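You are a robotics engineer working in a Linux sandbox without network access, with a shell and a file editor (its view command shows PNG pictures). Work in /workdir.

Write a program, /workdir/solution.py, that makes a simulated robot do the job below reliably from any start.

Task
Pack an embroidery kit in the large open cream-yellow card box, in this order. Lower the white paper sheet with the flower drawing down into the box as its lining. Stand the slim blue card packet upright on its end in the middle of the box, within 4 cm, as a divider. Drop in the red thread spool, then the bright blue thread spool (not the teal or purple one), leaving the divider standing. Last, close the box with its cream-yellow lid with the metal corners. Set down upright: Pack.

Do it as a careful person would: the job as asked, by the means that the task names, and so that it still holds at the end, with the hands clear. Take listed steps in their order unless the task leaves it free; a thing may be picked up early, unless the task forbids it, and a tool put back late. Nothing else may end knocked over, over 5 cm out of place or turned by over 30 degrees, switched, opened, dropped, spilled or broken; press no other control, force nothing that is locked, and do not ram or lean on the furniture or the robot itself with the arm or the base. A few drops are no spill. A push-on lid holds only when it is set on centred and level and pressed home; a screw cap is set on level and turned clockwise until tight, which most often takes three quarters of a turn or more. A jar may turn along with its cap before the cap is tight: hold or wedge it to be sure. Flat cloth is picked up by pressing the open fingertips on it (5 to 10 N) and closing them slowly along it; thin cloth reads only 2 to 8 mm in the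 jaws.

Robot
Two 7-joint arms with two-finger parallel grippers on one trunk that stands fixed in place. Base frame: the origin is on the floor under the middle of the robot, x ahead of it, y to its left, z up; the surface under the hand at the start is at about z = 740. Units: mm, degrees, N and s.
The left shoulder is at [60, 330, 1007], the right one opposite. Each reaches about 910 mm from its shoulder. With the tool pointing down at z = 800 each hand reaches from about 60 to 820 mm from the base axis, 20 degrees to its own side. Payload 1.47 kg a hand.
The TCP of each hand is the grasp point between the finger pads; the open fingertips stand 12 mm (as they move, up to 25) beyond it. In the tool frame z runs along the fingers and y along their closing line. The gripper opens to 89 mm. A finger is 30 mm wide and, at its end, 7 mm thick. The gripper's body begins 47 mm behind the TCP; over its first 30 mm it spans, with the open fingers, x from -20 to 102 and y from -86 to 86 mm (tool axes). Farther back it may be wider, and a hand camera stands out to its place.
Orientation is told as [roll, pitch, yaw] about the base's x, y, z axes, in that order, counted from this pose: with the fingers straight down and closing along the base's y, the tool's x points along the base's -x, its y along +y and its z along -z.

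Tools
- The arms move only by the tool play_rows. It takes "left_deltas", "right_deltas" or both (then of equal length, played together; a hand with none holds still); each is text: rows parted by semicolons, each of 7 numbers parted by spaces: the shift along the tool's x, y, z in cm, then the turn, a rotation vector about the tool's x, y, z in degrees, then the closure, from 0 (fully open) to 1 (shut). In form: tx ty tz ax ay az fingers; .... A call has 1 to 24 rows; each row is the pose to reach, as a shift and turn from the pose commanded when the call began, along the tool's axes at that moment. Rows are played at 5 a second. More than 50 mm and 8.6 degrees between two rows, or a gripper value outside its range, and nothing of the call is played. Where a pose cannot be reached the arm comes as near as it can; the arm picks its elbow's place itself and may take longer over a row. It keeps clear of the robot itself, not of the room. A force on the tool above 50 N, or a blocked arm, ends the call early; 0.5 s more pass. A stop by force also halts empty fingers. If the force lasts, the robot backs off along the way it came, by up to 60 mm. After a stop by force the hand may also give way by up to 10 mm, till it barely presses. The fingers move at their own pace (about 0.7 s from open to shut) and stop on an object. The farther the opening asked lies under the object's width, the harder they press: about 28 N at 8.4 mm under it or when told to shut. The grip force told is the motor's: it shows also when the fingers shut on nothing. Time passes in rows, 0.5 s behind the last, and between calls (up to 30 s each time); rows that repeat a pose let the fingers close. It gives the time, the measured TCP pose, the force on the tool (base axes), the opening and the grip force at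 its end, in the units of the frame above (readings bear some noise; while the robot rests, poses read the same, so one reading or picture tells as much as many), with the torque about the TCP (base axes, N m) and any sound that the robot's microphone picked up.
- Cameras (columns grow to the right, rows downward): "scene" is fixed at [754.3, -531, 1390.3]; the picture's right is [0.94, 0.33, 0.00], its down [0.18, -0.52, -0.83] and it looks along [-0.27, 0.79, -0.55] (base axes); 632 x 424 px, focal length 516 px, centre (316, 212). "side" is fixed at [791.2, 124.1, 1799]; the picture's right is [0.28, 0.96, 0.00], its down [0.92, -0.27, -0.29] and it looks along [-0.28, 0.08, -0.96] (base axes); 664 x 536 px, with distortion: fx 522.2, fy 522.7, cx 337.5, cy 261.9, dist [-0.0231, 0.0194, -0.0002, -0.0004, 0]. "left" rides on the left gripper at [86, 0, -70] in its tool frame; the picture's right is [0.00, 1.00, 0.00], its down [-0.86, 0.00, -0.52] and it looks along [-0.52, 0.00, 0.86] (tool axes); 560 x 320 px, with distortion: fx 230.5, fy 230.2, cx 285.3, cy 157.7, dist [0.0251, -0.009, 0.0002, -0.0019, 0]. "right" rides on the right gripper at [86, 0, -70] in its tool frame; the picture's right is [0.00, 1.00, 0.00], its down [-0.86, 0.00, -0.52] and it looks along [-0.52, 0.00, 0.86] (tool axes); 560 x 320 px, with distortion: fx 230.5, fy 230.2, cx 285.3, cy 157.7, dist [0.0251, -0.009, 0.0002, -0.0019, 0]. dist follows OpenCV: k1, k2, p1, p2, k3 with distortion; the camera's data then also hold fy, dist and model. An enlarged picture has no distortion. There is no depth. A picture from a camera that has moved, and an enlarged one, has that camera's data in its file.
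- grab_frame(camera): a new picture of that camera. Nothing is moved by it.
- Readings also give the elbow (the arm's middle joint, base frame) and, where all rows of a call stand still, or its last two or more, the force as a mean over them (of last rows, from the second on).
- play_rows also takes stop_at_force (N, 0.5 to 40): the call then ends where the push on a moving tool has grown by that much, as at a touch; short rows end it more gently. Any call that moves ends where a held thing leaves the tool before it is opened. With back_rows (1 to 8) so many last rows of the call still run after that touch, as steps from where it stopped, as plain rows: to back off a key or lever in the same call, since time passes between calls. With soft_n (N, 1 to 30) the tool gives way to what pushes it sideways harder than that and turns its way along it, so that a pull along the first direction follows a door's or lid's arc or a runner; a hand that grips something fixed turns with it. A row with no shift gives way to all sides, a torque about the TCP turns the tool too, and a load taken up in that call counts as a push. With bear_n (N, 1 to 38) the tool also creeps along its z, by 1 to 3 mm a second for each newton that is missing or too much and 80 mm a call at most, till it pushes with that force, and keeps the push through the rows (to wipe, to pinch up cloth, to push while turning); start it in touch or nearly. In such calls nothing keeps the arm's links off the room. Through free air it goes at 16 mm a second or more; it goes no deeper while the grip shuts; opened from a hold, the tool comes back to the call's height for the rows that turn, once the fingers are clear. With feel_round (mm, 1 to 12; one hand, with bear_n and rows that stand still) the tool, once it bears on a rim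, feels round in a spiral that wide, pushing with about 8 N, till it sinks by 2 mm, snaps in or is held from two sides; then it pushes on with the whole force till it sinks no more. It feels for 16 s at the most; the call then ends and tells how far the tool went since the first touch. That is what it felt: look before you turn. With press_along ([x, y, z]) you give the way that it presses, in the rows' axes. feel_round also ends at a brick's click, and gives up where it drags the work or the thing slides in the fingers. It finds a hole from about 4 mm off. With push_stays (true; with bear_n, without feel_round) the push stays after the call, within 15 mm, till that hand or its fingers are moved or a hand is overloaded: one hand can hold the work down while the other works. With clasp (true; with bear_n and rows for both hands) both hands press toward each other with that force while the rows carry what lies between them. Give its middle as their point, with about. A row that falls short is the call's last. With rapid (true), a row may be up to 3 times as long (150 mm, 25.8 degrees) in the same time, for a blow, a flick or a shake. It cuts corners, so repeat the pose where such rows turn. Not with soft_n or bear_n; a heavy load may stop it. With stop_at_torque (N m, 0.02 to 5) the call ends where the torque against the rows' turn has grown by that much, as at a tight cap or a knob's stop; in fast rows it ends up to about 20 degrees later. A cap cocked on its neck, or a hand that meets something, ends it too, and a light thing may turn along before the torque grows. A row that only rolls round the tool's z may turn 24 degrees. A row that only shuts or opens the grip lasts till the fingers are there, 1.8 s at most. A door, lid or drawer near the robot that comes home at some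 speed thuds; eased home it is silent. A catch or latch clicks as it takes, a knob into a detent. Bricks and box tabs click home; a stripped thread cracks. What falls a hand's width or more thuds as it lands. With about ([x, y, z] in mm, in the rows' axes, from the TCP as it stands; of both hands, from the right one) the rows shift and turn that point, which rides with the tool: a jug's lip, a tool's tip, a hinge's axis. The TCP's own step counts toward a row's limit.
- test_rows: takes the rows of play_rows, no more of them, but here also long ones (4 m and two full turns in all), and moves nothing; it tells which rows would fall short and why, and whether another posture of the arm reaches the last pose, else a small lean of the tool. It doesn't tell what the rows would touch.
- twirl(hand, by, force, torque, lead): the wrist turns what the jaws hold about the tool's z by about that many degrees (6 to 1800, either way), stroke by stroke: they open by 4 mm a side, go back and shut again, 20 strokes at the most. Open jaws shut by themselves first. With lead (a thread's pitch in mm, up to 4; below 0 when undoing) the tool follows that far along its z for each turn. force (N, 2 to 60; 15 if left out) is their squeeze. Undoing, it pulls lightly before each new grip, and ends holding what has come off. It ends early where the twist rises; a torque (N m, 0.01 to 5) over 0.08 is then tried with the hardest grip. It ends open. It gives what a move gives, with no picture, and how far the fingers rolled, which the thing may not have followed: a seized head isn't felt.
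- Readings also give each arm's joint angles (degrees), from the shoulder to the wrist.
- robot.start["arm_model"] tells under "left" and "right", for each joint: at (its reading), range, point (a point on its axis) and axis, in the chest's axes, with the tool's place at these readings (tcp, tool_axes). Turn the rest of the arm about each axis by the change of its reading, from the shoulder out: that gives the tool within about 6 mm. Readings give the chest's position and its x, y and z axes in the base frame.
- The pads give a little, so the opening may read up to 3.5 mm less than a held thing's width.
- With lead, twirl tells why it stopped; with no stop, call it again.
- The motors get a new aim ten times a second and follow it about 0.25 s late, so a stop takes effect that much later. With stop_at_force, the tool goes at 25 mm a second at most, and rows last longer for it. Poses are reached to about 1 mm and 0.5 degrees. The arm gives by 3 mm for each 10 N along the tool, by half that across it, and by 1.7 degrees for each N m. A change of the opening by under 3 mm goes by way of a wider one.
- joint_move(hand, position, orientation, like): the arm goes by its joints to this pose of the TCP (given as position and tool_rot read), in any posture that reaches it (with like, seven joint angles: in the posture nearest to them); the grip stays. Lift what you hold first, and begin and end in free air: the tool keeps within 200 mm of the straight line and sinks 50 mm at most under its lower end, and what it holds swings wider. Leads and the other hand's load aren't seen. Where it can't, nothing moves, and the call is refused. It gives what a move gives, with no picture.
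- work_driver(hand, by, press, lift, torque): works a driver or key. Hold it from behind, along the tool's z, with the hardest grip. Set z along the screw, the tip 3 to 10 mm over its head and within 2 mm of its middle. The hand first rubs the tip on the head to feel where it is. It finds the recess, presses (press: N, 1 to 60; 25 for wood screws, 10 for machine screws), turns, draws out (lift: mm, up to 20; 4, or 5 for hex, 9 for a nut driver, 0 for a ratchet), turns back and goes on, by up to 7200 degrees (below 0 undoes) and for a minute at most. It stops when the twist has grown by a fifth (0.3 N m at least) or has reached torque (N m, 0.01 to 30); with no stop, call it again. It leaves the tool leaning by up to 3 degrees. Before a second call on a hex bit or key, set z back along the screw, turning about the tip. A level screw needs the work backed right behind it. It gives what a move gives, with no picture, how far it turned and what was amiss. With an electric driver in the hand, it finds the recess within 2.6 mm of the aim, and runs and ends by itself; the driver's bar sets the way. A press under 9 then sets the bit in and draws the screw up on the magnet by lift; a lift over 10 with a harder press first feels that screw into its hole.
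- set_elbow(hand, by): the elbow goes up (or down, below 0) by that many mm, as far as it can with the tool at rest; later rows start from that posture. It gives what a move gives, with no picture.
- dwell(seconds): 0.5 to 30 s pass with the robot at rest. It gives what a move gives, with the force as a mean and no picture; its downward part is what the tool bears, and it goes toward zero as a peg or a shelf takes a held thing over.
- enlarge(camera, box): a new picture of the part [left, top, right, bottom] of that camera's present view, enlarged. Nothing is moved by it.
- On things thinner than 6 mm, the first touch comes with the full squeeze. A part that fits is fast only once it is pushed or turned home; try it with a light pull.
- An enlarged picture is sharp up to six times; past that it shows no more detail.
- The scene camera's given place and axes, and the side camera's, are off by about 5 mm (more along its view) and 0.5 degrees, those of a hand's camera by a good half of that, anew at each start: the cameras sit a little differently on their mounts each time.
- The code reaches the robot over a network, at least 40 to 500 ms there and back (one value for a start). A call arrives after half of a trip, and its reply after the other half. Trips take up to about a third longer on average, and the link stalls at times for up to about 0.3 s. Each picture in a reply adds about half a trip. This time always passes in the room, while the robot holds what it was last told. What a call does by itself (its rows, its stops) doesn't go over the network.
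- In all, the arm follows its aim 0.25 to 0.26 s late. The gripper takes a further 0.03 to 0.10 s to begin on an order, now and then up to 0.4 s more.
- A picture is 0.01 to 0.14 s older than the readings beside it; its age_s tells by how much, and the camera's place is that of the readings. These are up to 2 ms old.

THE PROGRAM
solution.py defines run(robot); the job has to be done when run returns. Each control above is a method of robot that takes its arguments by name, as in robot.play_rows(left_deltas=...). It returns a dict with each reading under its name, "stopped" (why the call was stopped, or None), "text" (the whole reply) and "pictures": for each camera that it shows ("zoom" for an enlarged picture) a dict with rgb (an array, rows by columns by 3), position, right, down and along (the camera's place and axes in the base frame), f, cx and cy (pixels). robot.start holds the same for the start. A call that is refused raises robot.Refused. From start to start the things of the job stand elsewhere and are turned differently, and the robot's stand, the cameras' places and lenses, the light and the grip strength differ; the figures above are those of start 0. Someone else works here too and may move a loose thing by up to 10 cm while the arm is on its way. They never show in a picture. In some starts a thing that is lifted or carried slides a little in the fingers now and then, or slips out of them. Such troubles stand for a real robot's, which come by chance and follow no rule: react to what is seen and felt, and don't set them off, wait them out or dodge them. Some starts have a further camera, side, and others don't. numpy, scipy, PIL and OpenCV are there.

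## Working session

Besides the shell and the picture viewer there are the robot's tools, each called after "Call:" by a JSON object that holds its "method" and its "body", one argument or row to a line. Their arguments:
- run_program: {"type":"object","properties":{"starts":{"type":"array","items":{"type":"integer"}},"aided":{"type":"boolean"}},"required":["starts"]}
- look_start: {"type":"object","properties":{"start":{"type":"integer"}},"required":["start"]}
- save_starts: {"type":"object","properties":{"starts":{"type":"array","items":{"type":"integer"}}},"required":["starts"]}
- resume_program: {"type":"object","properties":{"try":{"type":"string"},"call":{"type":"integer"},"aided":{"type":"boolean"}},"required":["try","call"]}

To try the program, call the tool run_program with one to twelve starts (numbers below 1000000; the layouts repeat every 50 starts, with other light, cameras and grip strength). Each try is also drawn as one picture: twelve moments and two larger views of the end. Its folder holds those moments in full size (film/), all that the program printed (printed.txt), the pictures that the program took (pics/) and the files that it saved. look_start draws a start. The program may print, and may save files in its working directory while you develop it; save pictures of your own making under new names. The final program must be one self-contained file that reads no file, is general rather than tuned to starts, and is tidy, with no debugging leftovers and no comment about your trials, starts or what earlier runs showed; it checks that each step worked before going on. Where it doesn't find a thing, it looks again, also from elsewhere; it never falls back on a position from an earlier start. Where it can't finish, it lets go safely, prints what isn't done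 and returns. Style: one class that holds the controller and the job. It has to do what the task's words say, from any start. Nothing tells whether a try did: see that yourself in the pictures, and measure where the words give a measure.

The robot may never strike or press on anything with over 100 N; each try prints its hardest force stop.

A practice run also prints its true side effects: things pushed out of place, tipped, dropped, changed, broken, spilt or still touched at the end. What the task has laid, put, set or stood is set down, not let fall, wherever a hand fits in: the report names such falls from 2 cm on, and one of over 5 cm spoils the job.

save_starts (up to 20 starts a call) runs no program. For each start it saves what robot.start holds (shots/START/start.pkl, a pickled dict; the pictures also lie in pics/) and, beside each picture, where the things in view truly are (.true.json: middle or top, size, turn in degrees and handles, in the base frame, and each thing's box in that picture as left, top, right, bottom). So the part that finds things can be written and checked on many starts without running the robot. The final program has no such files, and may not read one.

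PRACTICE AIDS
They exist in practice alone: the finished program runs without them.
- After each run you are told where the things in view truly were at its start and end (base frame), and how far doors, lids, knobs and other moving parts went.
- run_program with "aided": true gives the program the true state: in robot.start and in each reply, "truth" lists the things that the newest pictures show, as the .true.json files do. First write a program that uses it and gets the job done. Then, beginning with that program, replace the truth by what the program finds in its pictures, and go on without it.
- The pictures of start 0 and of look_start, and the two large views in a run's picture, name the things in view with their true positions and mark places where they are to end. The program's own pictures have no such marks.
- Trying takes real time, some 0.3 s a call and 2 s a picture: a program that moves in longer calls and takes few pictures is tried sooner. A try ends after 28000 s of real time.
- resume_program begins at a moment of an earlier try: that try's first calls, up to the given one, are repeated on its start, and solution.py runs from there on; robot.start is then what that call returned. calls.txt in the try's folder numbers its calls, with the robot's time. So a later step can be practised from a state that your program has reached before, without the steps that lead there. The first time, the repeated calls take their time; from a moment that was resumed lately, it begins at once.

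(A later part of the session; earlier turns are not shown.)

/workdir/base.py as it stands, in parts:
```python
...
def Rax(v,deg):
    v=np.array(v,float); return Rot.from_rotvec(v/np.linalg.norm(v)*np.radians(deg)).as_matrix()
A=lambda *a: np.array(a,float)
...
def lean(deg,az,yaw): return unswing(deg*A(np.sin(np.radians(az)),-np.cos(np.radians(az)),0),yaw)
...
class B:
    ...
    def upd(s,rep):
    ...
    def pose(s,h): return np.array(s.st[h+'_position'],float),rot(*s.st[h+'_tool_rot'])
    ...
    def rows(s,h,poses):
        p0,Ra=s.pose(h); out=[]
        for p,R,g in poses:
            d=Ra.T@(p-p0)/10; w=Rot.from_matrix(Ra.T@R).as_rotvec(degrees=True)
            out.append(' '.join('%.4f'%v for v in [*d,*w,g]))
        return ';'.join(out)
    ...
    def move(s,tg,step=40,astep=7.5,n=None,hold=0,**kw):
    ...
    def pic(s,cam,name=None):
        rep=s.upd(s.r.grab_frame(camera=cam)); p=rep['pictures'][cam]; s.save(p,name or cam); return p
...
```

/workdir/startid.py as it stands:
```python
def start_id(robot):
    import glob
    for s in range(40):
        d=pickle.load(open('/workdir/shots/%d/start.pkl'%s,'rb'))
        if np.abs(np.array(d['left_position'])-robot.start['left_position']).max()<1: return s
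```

View /workdir/m.png

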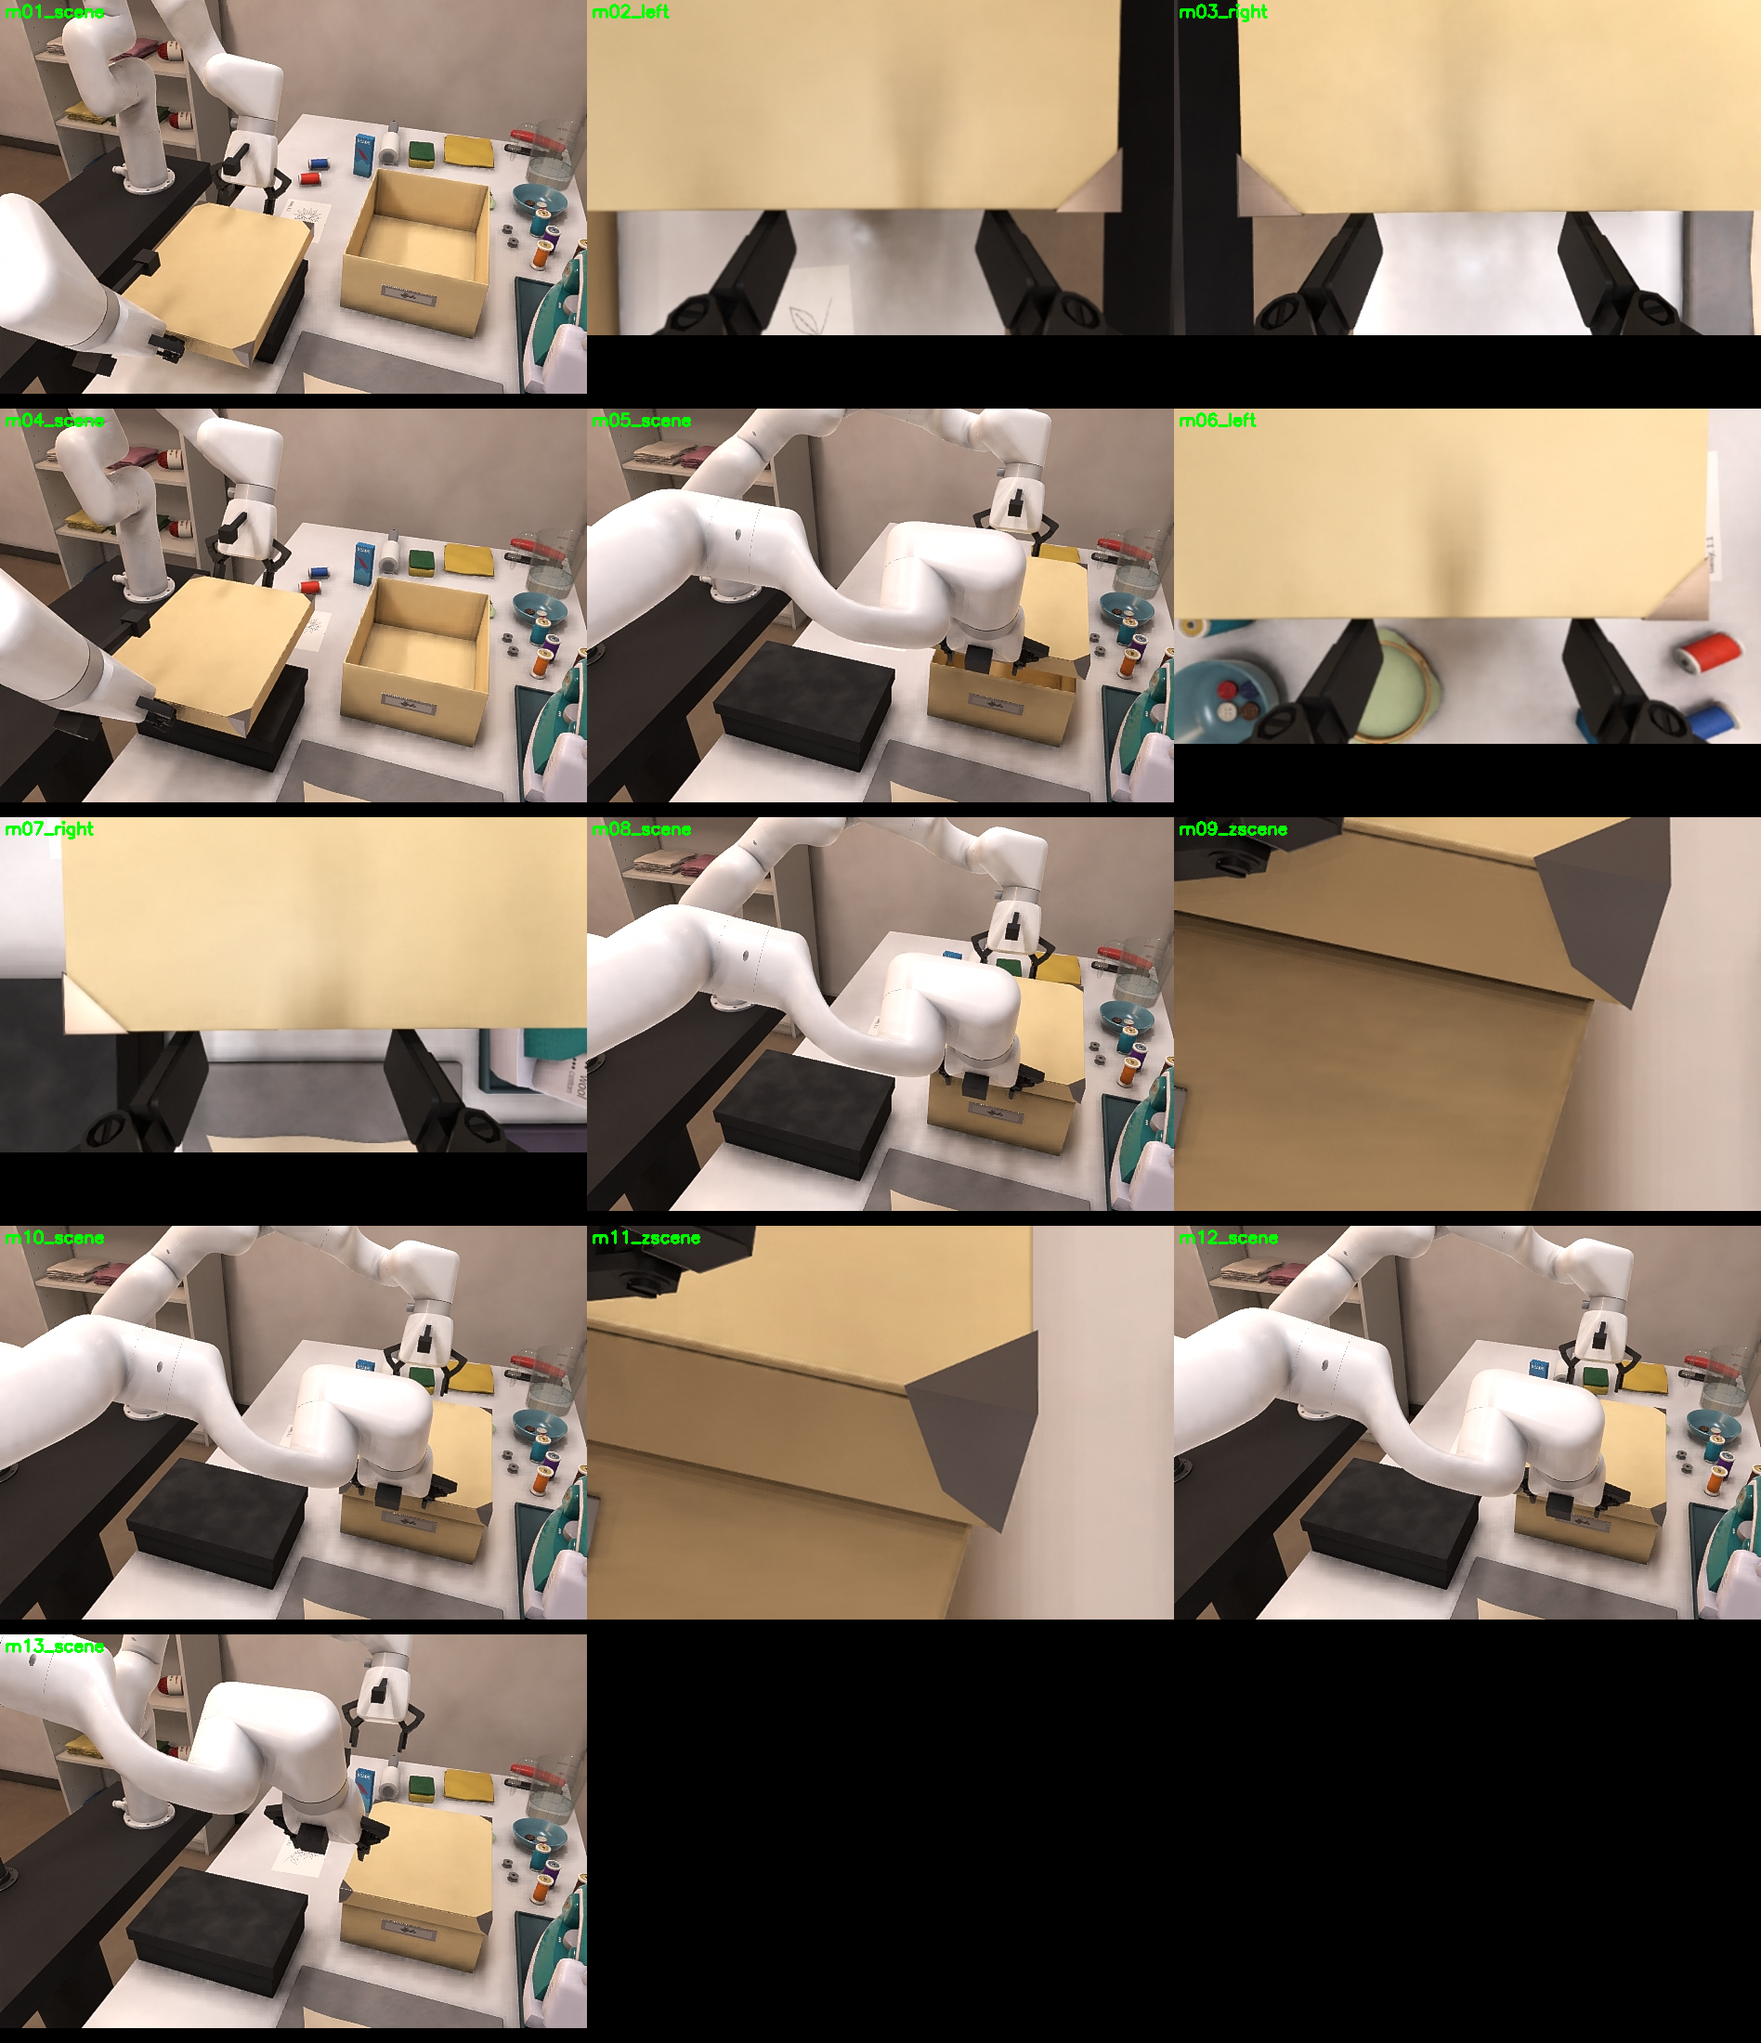

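```bash
cd /workdir; cat > exp8.py <<'E'
def run(robot):
    b=B(robot); sid=start_id(robot)
    err={0:(3,-3,0.7),2:(-3,3,-0.7),9:(3,3,0.7),10:(-3,-3,-0.7),18:(0,0,0),39:(2,-2,0.5)}[sid]
    log=open('log.txt','w')
    lid=b.truth['cream storage box lid']; bx=b.truth['cream storage box']
    L=np.array(lid['centre']); Bx=np.array(bx['centre'])+A(err[0],err[1],0); by=bx['yaw']+err[2]
    H=('left','right')
    def st(tag):
        s=b.st
        print(tag,s['t'],*[(s[h+'_position'],s[h+'_ft_force'],s[h+'_joint angles'][3],s[h+'_joint angles'][6]) for h in H],(b.rep['stopped'] or '')[:60],file=log,flush=True)
    def tr():
        b.pic('scene'); t=b.truth['cream storage box lid']; u=b.truth['cream storage box']; print('   lid',t['centre'],t['yaw'],t['tilt'],t['foot_top_z'],'box',u['centre'],u['yaw'],u['tilt'],file=log,flush=True)
    turn=(by+45)%180-45
    cross=turn>45
    n0=0 if cross else 90   # direction of the left hand from the middle
    half=119 if cross else 153.5
    tilt=20 if cross else 30; off=-30
    u=lambda a:A(np.cos(np.radians(a)),np.sin(np.radians(a)),0)
    def hand(h,gap,dz=0):
        a=n0 if h=='left' else n0+180
        R=lean(tilt,a+180,a)
        c=L*A(1,1,0)+u(a)*(half+gap)+u(n0-90)*off+A(0,0,838+dz)
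        return (c-R@A(15,0,12),R,0.0)
    b.move({h:hand(h,20,150) for h in H}); st('above')
    b.move({h:hand(h,10,30) for h in H},hold=1); st('beside')
    b.move({h:hand(h,4) for h in H},hold=1,step=10); st('beside')
    b.move({h:(None,None,None) for h in H},n=6,bear_n=12,clasp=True); st('clasp')
    tr(); L=np.array(b.truth['cream storage box lid']['centre'])*A(1,1,0)+A(0,0,819)
    mid=(b.pose('left')[0]+b.pose('right')[0])/2; n=u(n0); L=L+n*((mid-L)@n)
    rel={h:(b.pose(h)[0]-L,b.pose(h)[1]) for h in H}
    cur=[L,np.eye(3)]
    def carry(p,Q,step=20,astep=4,**kw):
        p0,Q0=cur; N=int(np.ceil(max(np.linalg.norm(p-p0)/step,np.degrees(Rot.from_matrix(Q@Q0.T).magnitude())/astep,1)))
        sl=Slerp([0,1],Rot.from_matrix([Q0,Q]))
        way=[(p0+(p-p0)*k/N,sl(k/N).as_matrix()) for k in range(1,N+1)]
        for i in range(0,N,24):
            a={h+'_deltas':b.rows(h,[(pp+QQ@rel[h][0],QQ@rel[h][1],0) for pp,QQ in way[i:i+24]]) for h in H}
            b.upd(robot.play_rows(**a,bear_n=12,clasp=True,**kw))
            if b.rep['stopped']: break
        cur[:]=[p,Q]
    carry(L+A(0,0,75),np.eye(3),step=12); st('lift')
    Q=Rax([0,0,1],turn); T=A(Bx[0],Bx[1],864)
    carry(T+A(0,0,30),Q); st('over'); tr()
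    sx=Q@A(1,0,0); sy=Q@A(0,1,0)
    sx*=np.sign(sx@A(1,1,0)); sy*=np.sign(sy@A(1,1,0))
    out=sx+sy; corner=sx*119+sy*153.5
    down=sx/119+sy/153.5; down/=np.linalg.norm(down)
    ang=np.degrees(14/(corner@down)); Qt=Rax(np.cross([0,0,1],down),ang)@Q
    carry(T+out*8+A(0,0,22),Qt,step=5,astep=1); st('tilt'); tr()
    try: carry(T+out*8+A(0,0,3),Qt,step=3,stop_at_force=5)
    except robot.Refused as e: print('refused',e,file=log); carry(T+out*8+A(0,0,3),Qt,step=3)
    st('dip'); tr()
    carry(T-out*6+A(0,0,3),Qt,step=2); st('nest'); tr()
    carry(T-out*5.5+A(0,0,-11),Q,step=1.5,astep=.5); st('level'); tr()
    carry(T-out*5.5+A(0,0,-30),Q,step=3); st('down'); tr()
    b.move({h:(b.pose(h)[0]+Q@u(n0)*20*sg,None,None) for h,sg in zip(H,(1,-1))},step=4); st('open'); tr()
    b.move({h:(b.pose(h)[0]+A(-50,0,100),None,None) for h in H}); tr()
E
cat base.py startid.py exp8.py > solution.py
```

```text
(no output)
```

Call:
{"method": "run_program", "body": {
  "starts": [2,9,10],
  "aided": true
}}

```text
start 2: the program ran to its end; ended at 45 s after 23 calls; force stops 0; side effects: none; picture: runs/010_start2/film.png
truly, at the start (base frame, mm): pattern sheet middle [480.0, 200.0, 740.0]; cream storage box middle [741.0, 58.0, 802.0], turned -1.0 degrees; bead pack middle [493.0, 566.0, 795.0], turned 110.0 degrees; cream storage box top [741.0, 58.0, 744.0], turned -1.0 degrees; thread spool middle [450.0, 350.0, 755.0], turned -105.0 degrees; thread spool middle [450.0, 430.0, 755.0], turned -105.0 degrees; cream storage box lid middle [430.0, -100.0, 835.0], turned 0.0 degrees; archive box lid middle [430.0, -100.0, 806.0], turned 0.0 degrees; archive box middle [430.0, -100.0, 778.0], turned 0.0 degrees
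truly, at the end (base frame, mm): pattern sheet middle [480.0, 200.0, 740.0]; cream storage box middle [733.0, 55.0, 802.0], turned -2.0 degrees; bead pack middle [493.0, 566.0, 795.0], turned 110.0 degrees; cream storage box top [733.0, 55.0, 744.0], turned -2.0 degrees; thread spool middle [450.0, 350.0, 755.0], turned -105.0 degrees; thread spool middle [450.0, 430.0, 755.0], turned -105.0 degrees; cream storage box lid middle [732.0, 54.0, 851.0], turned -2.0 degrees; archive box lid middle [430.0, -100.0, 806.0], turned 0.0 degrees; archive box middle [430.0, -100.0, 778.0], turned 0.0 degrees; linen square middle [743.0, -323.0, 753.0]; wool pressing mat middle [740.0, -320.0, 746.0], turned -90.0 degrees; embroidery hoop middle [823.0, 402.0, 744.0], turned 40.0 degrees; bobbin middle [915.0, 300.0, 746.0], turned -90.0 degrees; bobbin middle [925.0, 255.0, 746.0], turned -90.0 degrees; thread spool middle [970.0, 200.0, 768.0], turned -90.0 degrees; thread spool middle [975.0, 310.0, 768.0], turned -90.0 degrees

start 9: the program crashed; ended at 27 s after 11 calls; force stops 0; side effects: none; picture: runs/010_start9/film.png
truly, at the start (base frame, mm): pattern sheet middle [430.0, 200.0, 740.0]; cream storage box middle [679.0, 151.0, 802.0], turned 95.0 degrees; bead pack middle [424.0, 570.0, 795.0], turned -133.0 degrees; cream storage box top [679.0, 151.0, 744.0], turned 95.0 degrees; thread spool middle [400.0, 350.0, 755.0], turned -105.0 degrees; thread spool middle [400.0, 430.0, 755.0], turned -105.0 degrees; cream storage box lid middle [380.0, -100.0, 835.0], turned 0.0 degrees; archive box lid middle [380.0, -100.0, 806.0], turned 0.0 degrees; archive box middle [380.0, -100.0, 778.0], turned 0.0 degrees
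truly, at the end (base frame, mm): pattern sheet middle [430.0, 200.0, 740.0]; cream storage box middle [679.0, 151.0, 802.0], turned 95.0 degrees; bead pack middle [424.0, 570.0, 795.0], turned -133.0 degrees; cream storage box top [679.0, 151.0, 744.0], turned 95.0 degrees; thread spool middle [400.0, 350.0, 755.0], turned -105.0 degrees; thread spool middle [400.0, 430.0, 755.0], turned -105.0 degrees; cream storage box lid middle [444.0, -42.0, 858.0], turned 19.0 degrees; teal iron dial middle [946.0, 2.0, 830.0], turned to 0.0 degrees (shut 0.0, open 270.0); teal iron middle [946.0, 2.0, 824.0], turned 82.0 degrees; embroidery hoop middle [773.0, 403.0, 744.0], turned 40.0 degrees; thread spool middle [920.0, 200.0, 768.0], turned -90.0 degrees; bobbin middle [875.0, 255.0, 746.0], turned -90.0 degrees; bobbin middle [865.0, 300.0, 746.0], turned -90.0 degrees; teal iron rest middle [945.0, 0.0, 746.0], turned -90.0 degrees; thread spool middle [940.0, 255.0, 768.0], turned -90.0 degrees; thread spool middle [925.0, 310.0, 768.0], turned -90.0 degrees
truly, parts that move: teal iron dial turns from 0 (shut) to 270 (open) degrees: 0 at the start, 0 to 0 on the way, 0 at the end
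Traceback (most recent call last):
  File "solution.py", line 181, in run
    carry(T+out*8+A(0,0,22),Qt,step=5,astep=1); st('tilt'); tr()
    ~~~~~^^^^^^^^^^^^^^^^^^^^^^^^^^^^^^^^^^^^^
  File "solution.py", line 170, in carry
    b.upd(robot.play_rows(**a,bear_n=12,clasp=True,**kw))
          ~~~~~~~~~~~~~~~^^^^^^^^^^^^^^^^^^^^^^^^^^^^^^^
Refused: row 1 steps farther than a row can; nothing moved

start 10: the program ran to its end; ended at 31 s after 23 calls; force stops 0; side effects: none; picture: runs/010_start10/film.png
truly, at the start (base frame, mm): pattern sheet middle [480.0, 250.0, 740.0]; cream storage box middle [769.0, 189.0, 802.0], turned 180.0 degrees; bead pack middle [600.0, 477.0, 795.0], turned -110.0 degrees; cream storage box top [769.0, 189.0, 744.0], turned 180.0 degrees; thread spool middle [450.0, 400.0, 755.0], turned -105.0 degrees; thread spool middle [450.0, 480.0, 755.0], turned -105.0 degrees; cream storage box lid middle [430.0, -50.0, 835.0], turned 0.0 degrees; archive box lid middle [430.0, -50.0, 806.0], turned 0.0 degrees; archive box middle [430.0, -50.0, 778.0], turned 0.0 degrees
truly, at the end (base frame, mm): pattern sheet middle [480.0, 250.0, 740.0]; cream storage box middle [769.0, 189.0, 802.0], turned 180.0 degrees; bead pack middle [600.0, 477.0, 795.0], turned -110.0 degrees; cream storage box top [769.0, 189.0, 744.0], turned 180.0 degrees; thread spool middle [450.0, 400.0, 755.0], turned -105.0 degrees; thread spool middle [450.0, 480.0, 755.0], turned -105.0 degrees; cream storage box lid middle [769.0, 180.0, 866.0], turned 0.0 degrees; embroidery hoop middle [823.0, 452.0, 744.0], turned 40.0 degrees; archive box lid middle [430.0, -50.0, 806.0], turned 0.0 degrees; bobbin middle [915.0, 350.0, 746.0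], turned -90.0 degrees; sponge middle [700.0, 610.0, 756.0]; bobbin middle [925.0, 305.0, 746.0], turned -90.0 degrees; archive box middle [430.0, -50.0, 778.0], turned 0.0 degrees; lint roller middle [610.0, 660.0, 766.0], turned -85.0 degrees; thread spool middle [975.0, 360.0, 768.0], turned -90.0 degrees; teal iron dial middle [996.0, 52.0, 830.0], turned to 0.0 degrees (shut 0.0, open 270.0)
truly, parts that move: teal iron dial turns from 0 (shut) to 270 (open) degrees: 0 at the start, 0 to 0 on the way, 0 at the end
```

```bash
cd /workdir; for d in $(ls -d runs/* | tail -3); do echo $d; cat $d/log.txt; done
```

```text
runs/010_start10
above 8.6 ([401.1, 141.6, 990.9], [-0.7, 0.3, 0.2], 140.1, -97.3) ([399.8, -241.6, 992.3], [-0.2, -0.4, -0.7], 142.4, -87.7) 
beside 10.2 ([400.3, 133.4, 871.6], [-0.2, 0.1, 0.6], 148.7, -109.9) ([398.4, -233.1, 871.7], [-0.6, 1.6, 0.3], 152.7, -103.0) 
beside 11.9 ([400.0, 126.5, 842.0], [1.0, 0.0, -0.2], 149.1, -113.9) ([399.9, -226.3, 840.2], [1.1, 0.0, -0.2], 153.3, -111.0) 
clasp 13.7 ([400.5, 122.6, 842.2], [-0.6, 10.6, 0.7], 148.9, -113.1) ([401.3, -221.7, 840.2], [0.4, -11.8, 0.6], 153.1, -110.6) 
   lid [431.0, -49.0, 835.0] 0.0 0 [819.0, 851.0] box [769.0, 189.0, 802.0] 180.0 0
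lift 15.9 ([401.0, 122.5, 916.9], [-0.5, 12.1, -0.1], 146.0, -102.4) ([401.1, -222.2, 915.6], [0.3, -12.1, -1.2], 149.8, -94.4) 
over 20.7 ([737.1, 358.3, 916.8], [0.4, 12.9, -0.2], 48.2, -105.6) ([735.2, 13.9, 915.4], [-1.6, -12.1, -0.3], 30.1, -80.8) 
   lid [766.0, 186.0, 909.0] 0.0 1 [891.0, 927.0] box [769.0, 189.0, 802.0] 180.0 0
tilt 22.1 ([740.9, 360.5, 910.6], [-0.8, 11.9, -0.8], 38.6, -104.2) ([735.9, 16.0, 914.5], [-0.2, -10.9, -0.5], 22.9, -77.4) 
   lid [768.0, 188.0, 905.0] -1.0 2 [883.0, 928.0] box [769.0, 189.0, 802.0] 180.0 0
dip 23.4 ([743.0, 362.1, 906.0], [-0.8, 9.9, -1.2], 26.0, -101.9) ([735.8, 17.4, 914.3], [-0.4, -10.5, -0.3], 20.6, -76.4) 
   lid [769.0, 189.0, 903.0] -1.0 3 [878.0, 928.0] box [769.0, 189.0, 802.0] 180.0 0
nest 24.4 ([742.5, 362.3, 892.7], [-1.0, 8.8, -1.4], 20.6, -101.3) ([735.8, 18.3, 915.0], [0.6, -9.5, -0.4], 20.7, -76.5) 
   lid [769.0, 189.0, 897.0] -1.0 5 [866.0, 928.0] box [769.0, 189.0, 802.0] 180.0 0
level 25.4 ([743.5, 355.4, 892.5], [-0.8, 0.3, 0.1], 22.7, -101.2) ([726.4, 20.9, 899.0], [0.1, 0.9, 2.0], 21.5, -76.0) 
   lid [769.0, 180.0, 866.0] 0.0 6 [834.0, 897.0] box [769.0, 189.0, 802.0] 180.0 0
down 26.4 ([743.7, 355.1, 892.8], [-0.2, 0.2, -0.3], 22.8, -101.2) ([727.0, 18.0, 896.4], [1.0, 0.0, 0.7], 21.5, -75.8) 
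   lid [769.0, 180.0, 866.0] 0.0 6 [834.0, 897.0] box [769.0, 189.0, 802.0] 180.0 0
open 28.2 ([742.7, 367.1, 892.6], [-0.7, -0.2, 0.0], 21.7, -101.4) ([726.2, 2.5, 896.5], [-0.1, 0.1, -0.6], 35.0, -81.8) 
   lid [769.0, 180.0, 866.0] 0.0 6 [834.0, 897.0] box [769.0, 189.0, 802.0] 180.0 0
   lid [769.0, 180.0, 866.0] 0.0 6 [834.0, 897.0] box [769.0, 189.0, 802.0] 180.0 0
runs/010_start2
above 9.2 ([400.8, 92.7, 992.0], [0.2, 0.0, 0.3], 138.9, -87.9) ([400.0, -292.1, 991.9], [0.2, -0.3, -0.1], 138.8, -108.5) 
beside 11.2 ([397.1, 82.8, 870.0], [-0.1, 0.7, 0.0], 146.7, -102.9) ([401.1, -283.1, 872.0], [0.6, -1.1, -0.2], 149.5, -121.2) 
beside 13.1 ([401.3, 76.4, 840.7], [-0.1, -1.1, 0.6], 145.8, -108.2) ([398.4, -275.9, 840.3], [0.3, 0.2, -0.1], 151.0, -125.1) 
clasp 15.2 ([402.5, 72.9, 840.5], [0.8, 12.1, 1.1], 145.2, -107.2) ([400.5, -271.8, 840.5], [0.2, -11.3, -0.4], 150.9, -124.5) 
   lid [431.0, -99.0, 836.0] 0.0 0 [819.0, 852.0] box [741.0, 58.0, 802.0] -1.0 0
lift 18.2 ([402.5, 73.0, 914.7], [-0.3, 11.5, 0.3], 143.1, -94.0) ([399.7, -271.8, 915.3], [1.0, -11.4, -0.2], 147.2, -113.1) 
over 22.7 ([714.8, 233.8, 916.5], [0.3, 11.6, -0.9], 68.4, -104.2) ([703.1, -110.5, 916.1], [-0.2, -10.5, -0.6], 73.2, -93.4) 
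   lid [739.0, 61.0, 911.0] -2.0 0 [894.0, 927.0] box [741.0, 58.0, 802.0] -1.0 0
tilt 25.3 ([724.4, 242.7, 900.8], [0.7, 12.0, -2.3], 58.8, -102.9) ([712.2, -101.0, 917.8], [0.5, -12.4, -0.2], 62.1, -87.4) 
   lid [748.0, 70.0, 902.0] -2.0 5 [869.0, 934.0] box [741.0, 58.0, 802.0] -1.0 0
dip 28.3 ([723.2, 242.8, 881.8], [0.4, 12.9, -1.6], 60.9, -104.0) ([712.0, -101.2, 897.9], [-1.8, -12.6, -0.6], 63.5, -88.2) 
   lid [747.0, 70.0, 882.0] -2.0 5 [851.0, 914.0] box [741.0, 58.0, 802.0] -1.0 0
nest 31.9 ([710.2, 229.3, 882.1], [1.9, 11.4, -0.6], 67.5, -104.8) ([699.2, -114.5, 897.8], [-0.3, -11.8, 0.8], 70.5, -90.8) 
   lid [734.0, 56.0, 883.0] -2.0 5 [851.0, 914.0] box [734.0, 56.0, 802.0] -1.0 0
level 35.5 ([709.1, 228.8, 875.4], [0.7, 12.6, -0.4], 73.2, -106.6) ([695.8, -115.3, 874.0], [-1.7, -12.8, -1.2], 78.9, -96.5) 
   lid [733.0, 56.0, 868.0] -2.0 2 [848.0, 888.0] box [733.0, 55.0, 802.0] -2.0 0
down 38.5 ([709.4, 228.4, 857.3], [1.2, 12.1, 0.3], 75.5, -108.4) ([697.7, -116.2, 857.5], [0.5, -11.4, 0.8], 79.5, -98.3) 
   lid [734.0, 55.0, 852.0] -2.0 0 [835.0, 868.0] box [733.0, 55.0, 802.0] -2.0 0
open 41.1 ([708.8, 235.9, 855.8], [0.0, 0.2, -0.4], 74.8, -109.2) ([693.3, -124.8, 856.4], [0.1, 0.0, -0.4], 80.9, -99.6) 
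   lid [732.0, 54.0, 851.0] -2.0 0 [835.0, 867.0] box [733.0, 55.0, 802.0] -2.0 0
   lid [732.0, 54.0, 851.0] -2.0 0 [835.0, 867.0] box [733.0, 55.0, 802.0] -2.0 0
runs/010_start9
above 12.1 ([531.7, -53.9, 999.0], [-0.5, -0.6, -1.1], 22.0, -136.4) ([226.2, -69.3, 996.0], [-0.4, -0.3, 0.9], 150.2, 42.6) 
beside 13.9 ([527.6, -71.2, 875.7], [0.2, 0.2, -0.8], 54.5, -157.0) ([230.3, -68.6, 872.7], [1.1, 1.5, 0.0], 164.0, 50.1) 
beside 15.8 ([519.9, -69.8, 843.5], [-0.1, -0.1, -1.0], 61.4, -159.0) ([241.7, -70.2, 846.1], [-0.7, 0.4, 0.4], 165.5, 51.9) 
clasp 17.8 ([519.5, -66.3, 846.0], [12.4, -0.8, -0.3], 64.0, -159.2) ([245.6, -69.4, 846.2], [-11.3, 1.4, 0.2], 165.2, 50.9) 
   lid [383.0, -98.0, 837.0] 0.0 1 [819.0, 854.0] box [679.0, 151.0, 802.0] 95.0 0
lift 20.4 ([519.8, -67.0, 919.2], [11.4, -0.8, 0.6], 55.2, -156.2) ([245.8, -69.5, 920.1], [-11.5, 1.0, -0.1], 159.1, 46.4) 
over 26.1 ([611.1, 214.1, 919.6], [-0.3, 0.4, 0.4], 100.5, -109.8) ([685.1, 77.0, 923.2], [-0.6, 0.9, 0.9], 32.0, -66.1) 
   lid [444.0, -42.0, 858.0] 19.0 11 [819.0, 896.0] box [679.0, 151.0, 802.0] 95.0 0
```

```bash
cd /workdir && ls -la && cat base.py && cat startid.py
```

```text
total 4128
drwxr-xr-x  6 agent agent    4096 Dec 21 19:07 .
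drwxr-xr-x 22 root  root     4096 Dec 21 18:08 ..
-rw-r--r--  1 agent agent    6408 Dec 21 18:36 base.py
-rw-r--r--  1 agent agent    1232 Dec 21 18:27 exp1.py
-rw-r--r--  1 agent agent     728 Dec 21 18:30 exp2.py
-rw-r--r--  1 agent agent    1113 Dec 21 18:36 exp3.py
-rw-r--r--  1 agent agent    1149 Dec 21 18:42 exp4.py
-rw-r--r--  1 agent agent    1674 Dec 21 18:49 exp5.py
-rw-r--r--  1 agent agent    1746 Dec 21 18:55 exp6.py
-rw-r--r--  1 agent agent    1957 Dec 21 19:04 exp7.py
-rw-r--r--  1 agent agent    3295 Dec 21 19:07 exp8.py
-rw-r--r--  1 agent agent    1496 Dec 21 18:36 kin.py
-rw-r--r--  1 agent agent 4124667 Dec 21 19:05 m.png
-rw-r--r--  1 agent agent     532 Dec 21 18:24 mont.py
drwxr-xr-x  2 agent agent    4096 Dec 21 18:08 pics
drwxr-xr-x 19 agent agent    4096 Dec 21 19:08 runs
drwxr-xr-x 42 agent agent    4096 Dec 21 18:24 shots
-rw-r--r--  1 agent agent    9925 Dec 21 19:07 solution.py
drwxr-xr-x  3 agent agent    4096 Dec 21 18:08 start0
-rw-r--r--  1 agent agent     222 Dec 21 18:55 startid.py
-rw-r--r--  1 agent agent     649 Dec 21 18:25 summ.py
-rw-r--r--  1 agent agent     739 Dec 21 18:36 t1.py
-rw-r--r--  1 agent agent     574 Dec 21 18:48 tile.py
import numpy as np, cv2, pickle
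from scipy.spatial.transform import Rotation as Rot, Slerp
R0=np.diag([-1.,1.,-1.])
def rot(r=0,p=0,y=0): return Rot.from_euler('xyz',[r,p,y],degrees=True).as_matrix()@R0
def rpy(R): return Rot.from_matrix(R@R0).as_euler('xyz',degrees=True)
def Rax(v,deg):
    v=np.array(v,float); return Rot.from_rotvec(v/np.linalg.norm(v)*np.radians(deg)).as_matrix()
A=lambda *a: np.array(a,float)
def swing(R):
    z=R[:,2]; ax=np.cross([0,0,-1.],z); n=np.linalg.norm(ax)
    t=ax/max(n,1e-9)*np.degrees(np.arctan2(n,-z[2]))
    M=Rot.from_rotvec(-t,degrees=True).as_matrix()@R@R0
    return t,np.degrees(np.arctan2(M[1,0],M[0,0]))
def unswing(t,y): return Rot.from_rotvec(t,degrees=True).as_matrix()@rot(0,0,y)
def lean(deg,az,yaw): return unswing(deg*A(np.sin(np.radians(az)),-np.cos(np.radians(az)),0),yaw)
class Arm:
    def __init__(s,m,chest):
        s.at=np.array(m['at']); s.pt=np.array(m['point'])+chest; s.ax=np.array(m['axis']); s.ax/=np.linalg.norm(s.ax,axis=1)[:,None]
        s.tcp=np.array(m['tcp'])+chest; s.R=np.array(m['tool_axes']).T; s.rng=np.array(m['range'])
        s.R=Rot.from_matrix(s.R).as_matrix()
    def fk(s,q):
        Rs=Rot.from_rotvec(s.ax*np.radians(np.array(q)-s.at)[:,None]).as_matrix()
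        R=np.eye(3); t=np.zeros(3); P=[];X=[]
        for i in range(7):
            P.append(R@s.pt[i]+t); X.append(R@s.ax[i])
            t=t+R@(s.pt[i]-Rs[i]@s.pt[i]); R=R@Rs[i]
        return R@s.tcp+t,R@s.R,np.array(P),np.array(X)
    def ik(s,p,R,q,it=40):
        q=np.array(q,float)
        for k in range(it):
            c,Rc,P,X=s.fk(q)
            e=np.r_[(p-c)/300,Rot.from_matrix(R@Rc.T).as_rotvec(),-0.3*np.radians(q[2])]
            J=np.vstack([np.cross(X,c-P).T/300,X.T,[0,0,0.3,0,0,0,0]])
            d=np.linalg.solve(J.T@J+1e-3*np.eye(7),J.T@e); d*=min(1,0.5/np.abs(d).max())
            q+=np.degrees(d)
            if np.abs(d).max()<1e-4: break
        c,Rc,P,X=s.fk(q)
        return q,np.linalg.norm(p-c)
    def seed(s,p):
        a=np.degrees(np.arctan2(*(p-s.pt[0])[1::-1]))
        return np.array([a*s.ax[0][2],10,0,90,0,80,0.])
    def solve(s,p,R):
        p=np.array(p,float); q=s.seed(p)
        _,Rc,_,X=s.fk(q); w=Rot.from_matrix(R@Rc.T).as_rotvec(degrees=True); q[6]=w@X[6]
        q,e=s.ik(p,R,q); q[6]=(q[6]+180)%360-180
        return q,e
class B:
    def __init__(s,robot):
        s.r=robot; s.st=dict(robot.start); s.truth={}; s.n=0
        s.grip={h:(0.0 if s.st[h+'_opening']>80 else 1.0) for h in('left','right')}
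        s.upd(robot.start)
        am=robot.start.get('arm_model')
        s.arm={h:Arm(am[h],np.array(robot.start['chest position'])) for h in('left','right')}
    def upd(s,rep):
        s.rep=rep
        for k,v in rep.items():
            if k!='pictures': s.st[k]=v
        tr=rep.get('truth')
        if tr:
            th=tr['things'] if isinstance(tr,dict) else tr
            sp=[]
            for t in th:
                if 'top' in t: continue
                if t['name']=='thread spool': sp.append(t)
                s.truth[t['name']]=t
            if sp: s.truth['spools']=sp
        return rep
    def pose(s,h): return np.array(s.st[h+'_position'],float),rot(*s.st[h+'_tool_rot'])
    def F(s,h): return np.array(s.st[h+'_ft_force'],float)
    def show(s,tag,h='left'):
        st=s.st
        print(tag,'t',st['t'],h,st[h+'_position'],st[h+'_tool_rot'],'F',st[h+'_ft_force'],'M',st[h+'_moment'],'open',st[h+'_opening'],st[h+'_gripper_force'],'stop',s.rep.get('stopped'),'q',st[h+'_joint angles'])
    def rows(s,h,poses):
        p0,Ra=s.pose(h); out=[]
        for p,R,g in poses:
            d=Ra.T@(p-p0)/10; w=Rot.from_matrix(Ra.T@R).as_rotvec(degrees=True)
            out.append(' '.join('%.4f'%v for v in [*d,*w,g]))
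        return ';'.join(out)
    def line(s,p0,Ra,p1,Rb,g0,g1,dy,n):
        t0,y0=swing(Ra); t1,y1=swing(Rb)
        return [(p0+(p1-p0)*k/n,unswing(t0+(t1-t0)*k/n,y0+dy*k/n),g0+(g1-g0)*k/n) for k in range(1,n+1)]
    def dyaw(s,h,p,R):
        p0,Ra=s.pose(h); dy=(swing(R)[1]-swing(Ra)[1]+180)%360-180
        if abs(dy)<3 and np.linalg.norm(p-p0)<100: return dy
        arm=s.arm[h]; q=s.st[h+'_joint angles']; qt,_=arm.solve(p,R)
        sg=1 if h=='left' else -1
        az=lambda v: np.degrees(np.arctan2(*(v-arm.pt[0])[1::-1]))
        pred=q[6]+sg*(dy-az(p)+az(p0))
        return dy+sg*360*round((qt[6]-pred)/360)
    def move(s,tg,step=40,astep=7.5,n=None,hold=0,**kw):
        # tg: hand -> (p,R,g)
        N=1; T={}
        for h,(p,R,g) in tg.items():
            p0,Ra=s.pose(h)
            p=p0 if p is None else np.array(p,float); R=Ra if R is None else R; g=s.grip[h] if g is None else g
            dy=s.dyaw(h,p,R); T[h]=(p0,Ra,p,R,s.grip[h],g,dy)
            N=max(N,int(np.ceil(np.linalg.norm(p-p0)/step)),int(np.ceil(np.hypot(dy,np.linalg.norm(swing(R)[0]-swing(Ra)[0]))/astep)))
        if n: N=max(N,n)
        L={h:s.line(*T[h],N) for h in T}
        for h in L: L[h]+=[L[h][-1]]*hold
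        N+=hold
        for i in range(0,N,20):
            a={h+'_deltas':s.rows(h,L[h][i:i+20]) for h in L}
            rep=s.upd(s.r.play_rows(**a,**kw))
            for h in L: s.grip[h]=L[h][i:i+20][-1][2]
            if rep['stopped']: break
        return rep
    def go(s,h,p=None,R=None,g=None,**kw): return s.move({h:(p,R,g)},**kw)
    def pic(s,cam,name=None):
        rep=s.upd(s.r.grab_frame(camera=cam)); p=rep['pictures'][cam]; s.save(p,name or cam); return p
    def zoom(s,cam,box,name=None):
        rep=s.upd(s.r.enlarge(camera=cam,box=[int(v) for v in box])); p=rep['pictures']['zoom']; s.save(p,name or 'z'+cam); return p
    def save(s,p,name):
        s.n+=1
        cv2.imwrite('m%02d_%s.png'%(s.n,name),p['rgb'][:,:,::-1])
        pickle.dump((p,{k:v for k,v in s.st.items() if k!='arm_model'},s.truth),open('m%02d_%s.pkl'%(s.n,name),'wb'))
    def proj(s,p,X):
        d=np.array(X,float)-p['position']; z=d@p['along']
        return np.stack([p['cx']+p['f']*(d@p['right'])/z,p['cy']+p['f']*(d@p['down'])/z],-1)
    def zoomat(s,cam,X,half,name=None):
        p=s.r.start['pictures'].get(cam) if cam in('scene','side') else None
        if p is None:
            p=s.cams.get(cam) if hasattr(s,'cams') else None
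        if p is None: p=s.pic(cam)
        u,v=s.proj(p,X); H,W=p['rgb'].shape[:2]; hv=half*H/W
        u=np.clip(u,half,W-half); v=np.clip(v,hv,H-hv)
        return s.zoom(cam,[u-half,v-hv,u+half,v+hv],name)
def start_id(robot):
    import glob
    for s in range(40):
        d=pickle.load(open('/workdir/shots/%d/start.pkl'%s,'rb'))
        if np.abs(np.array(d['left_position'])-robot.start['left_position']).max()<1: return s
```

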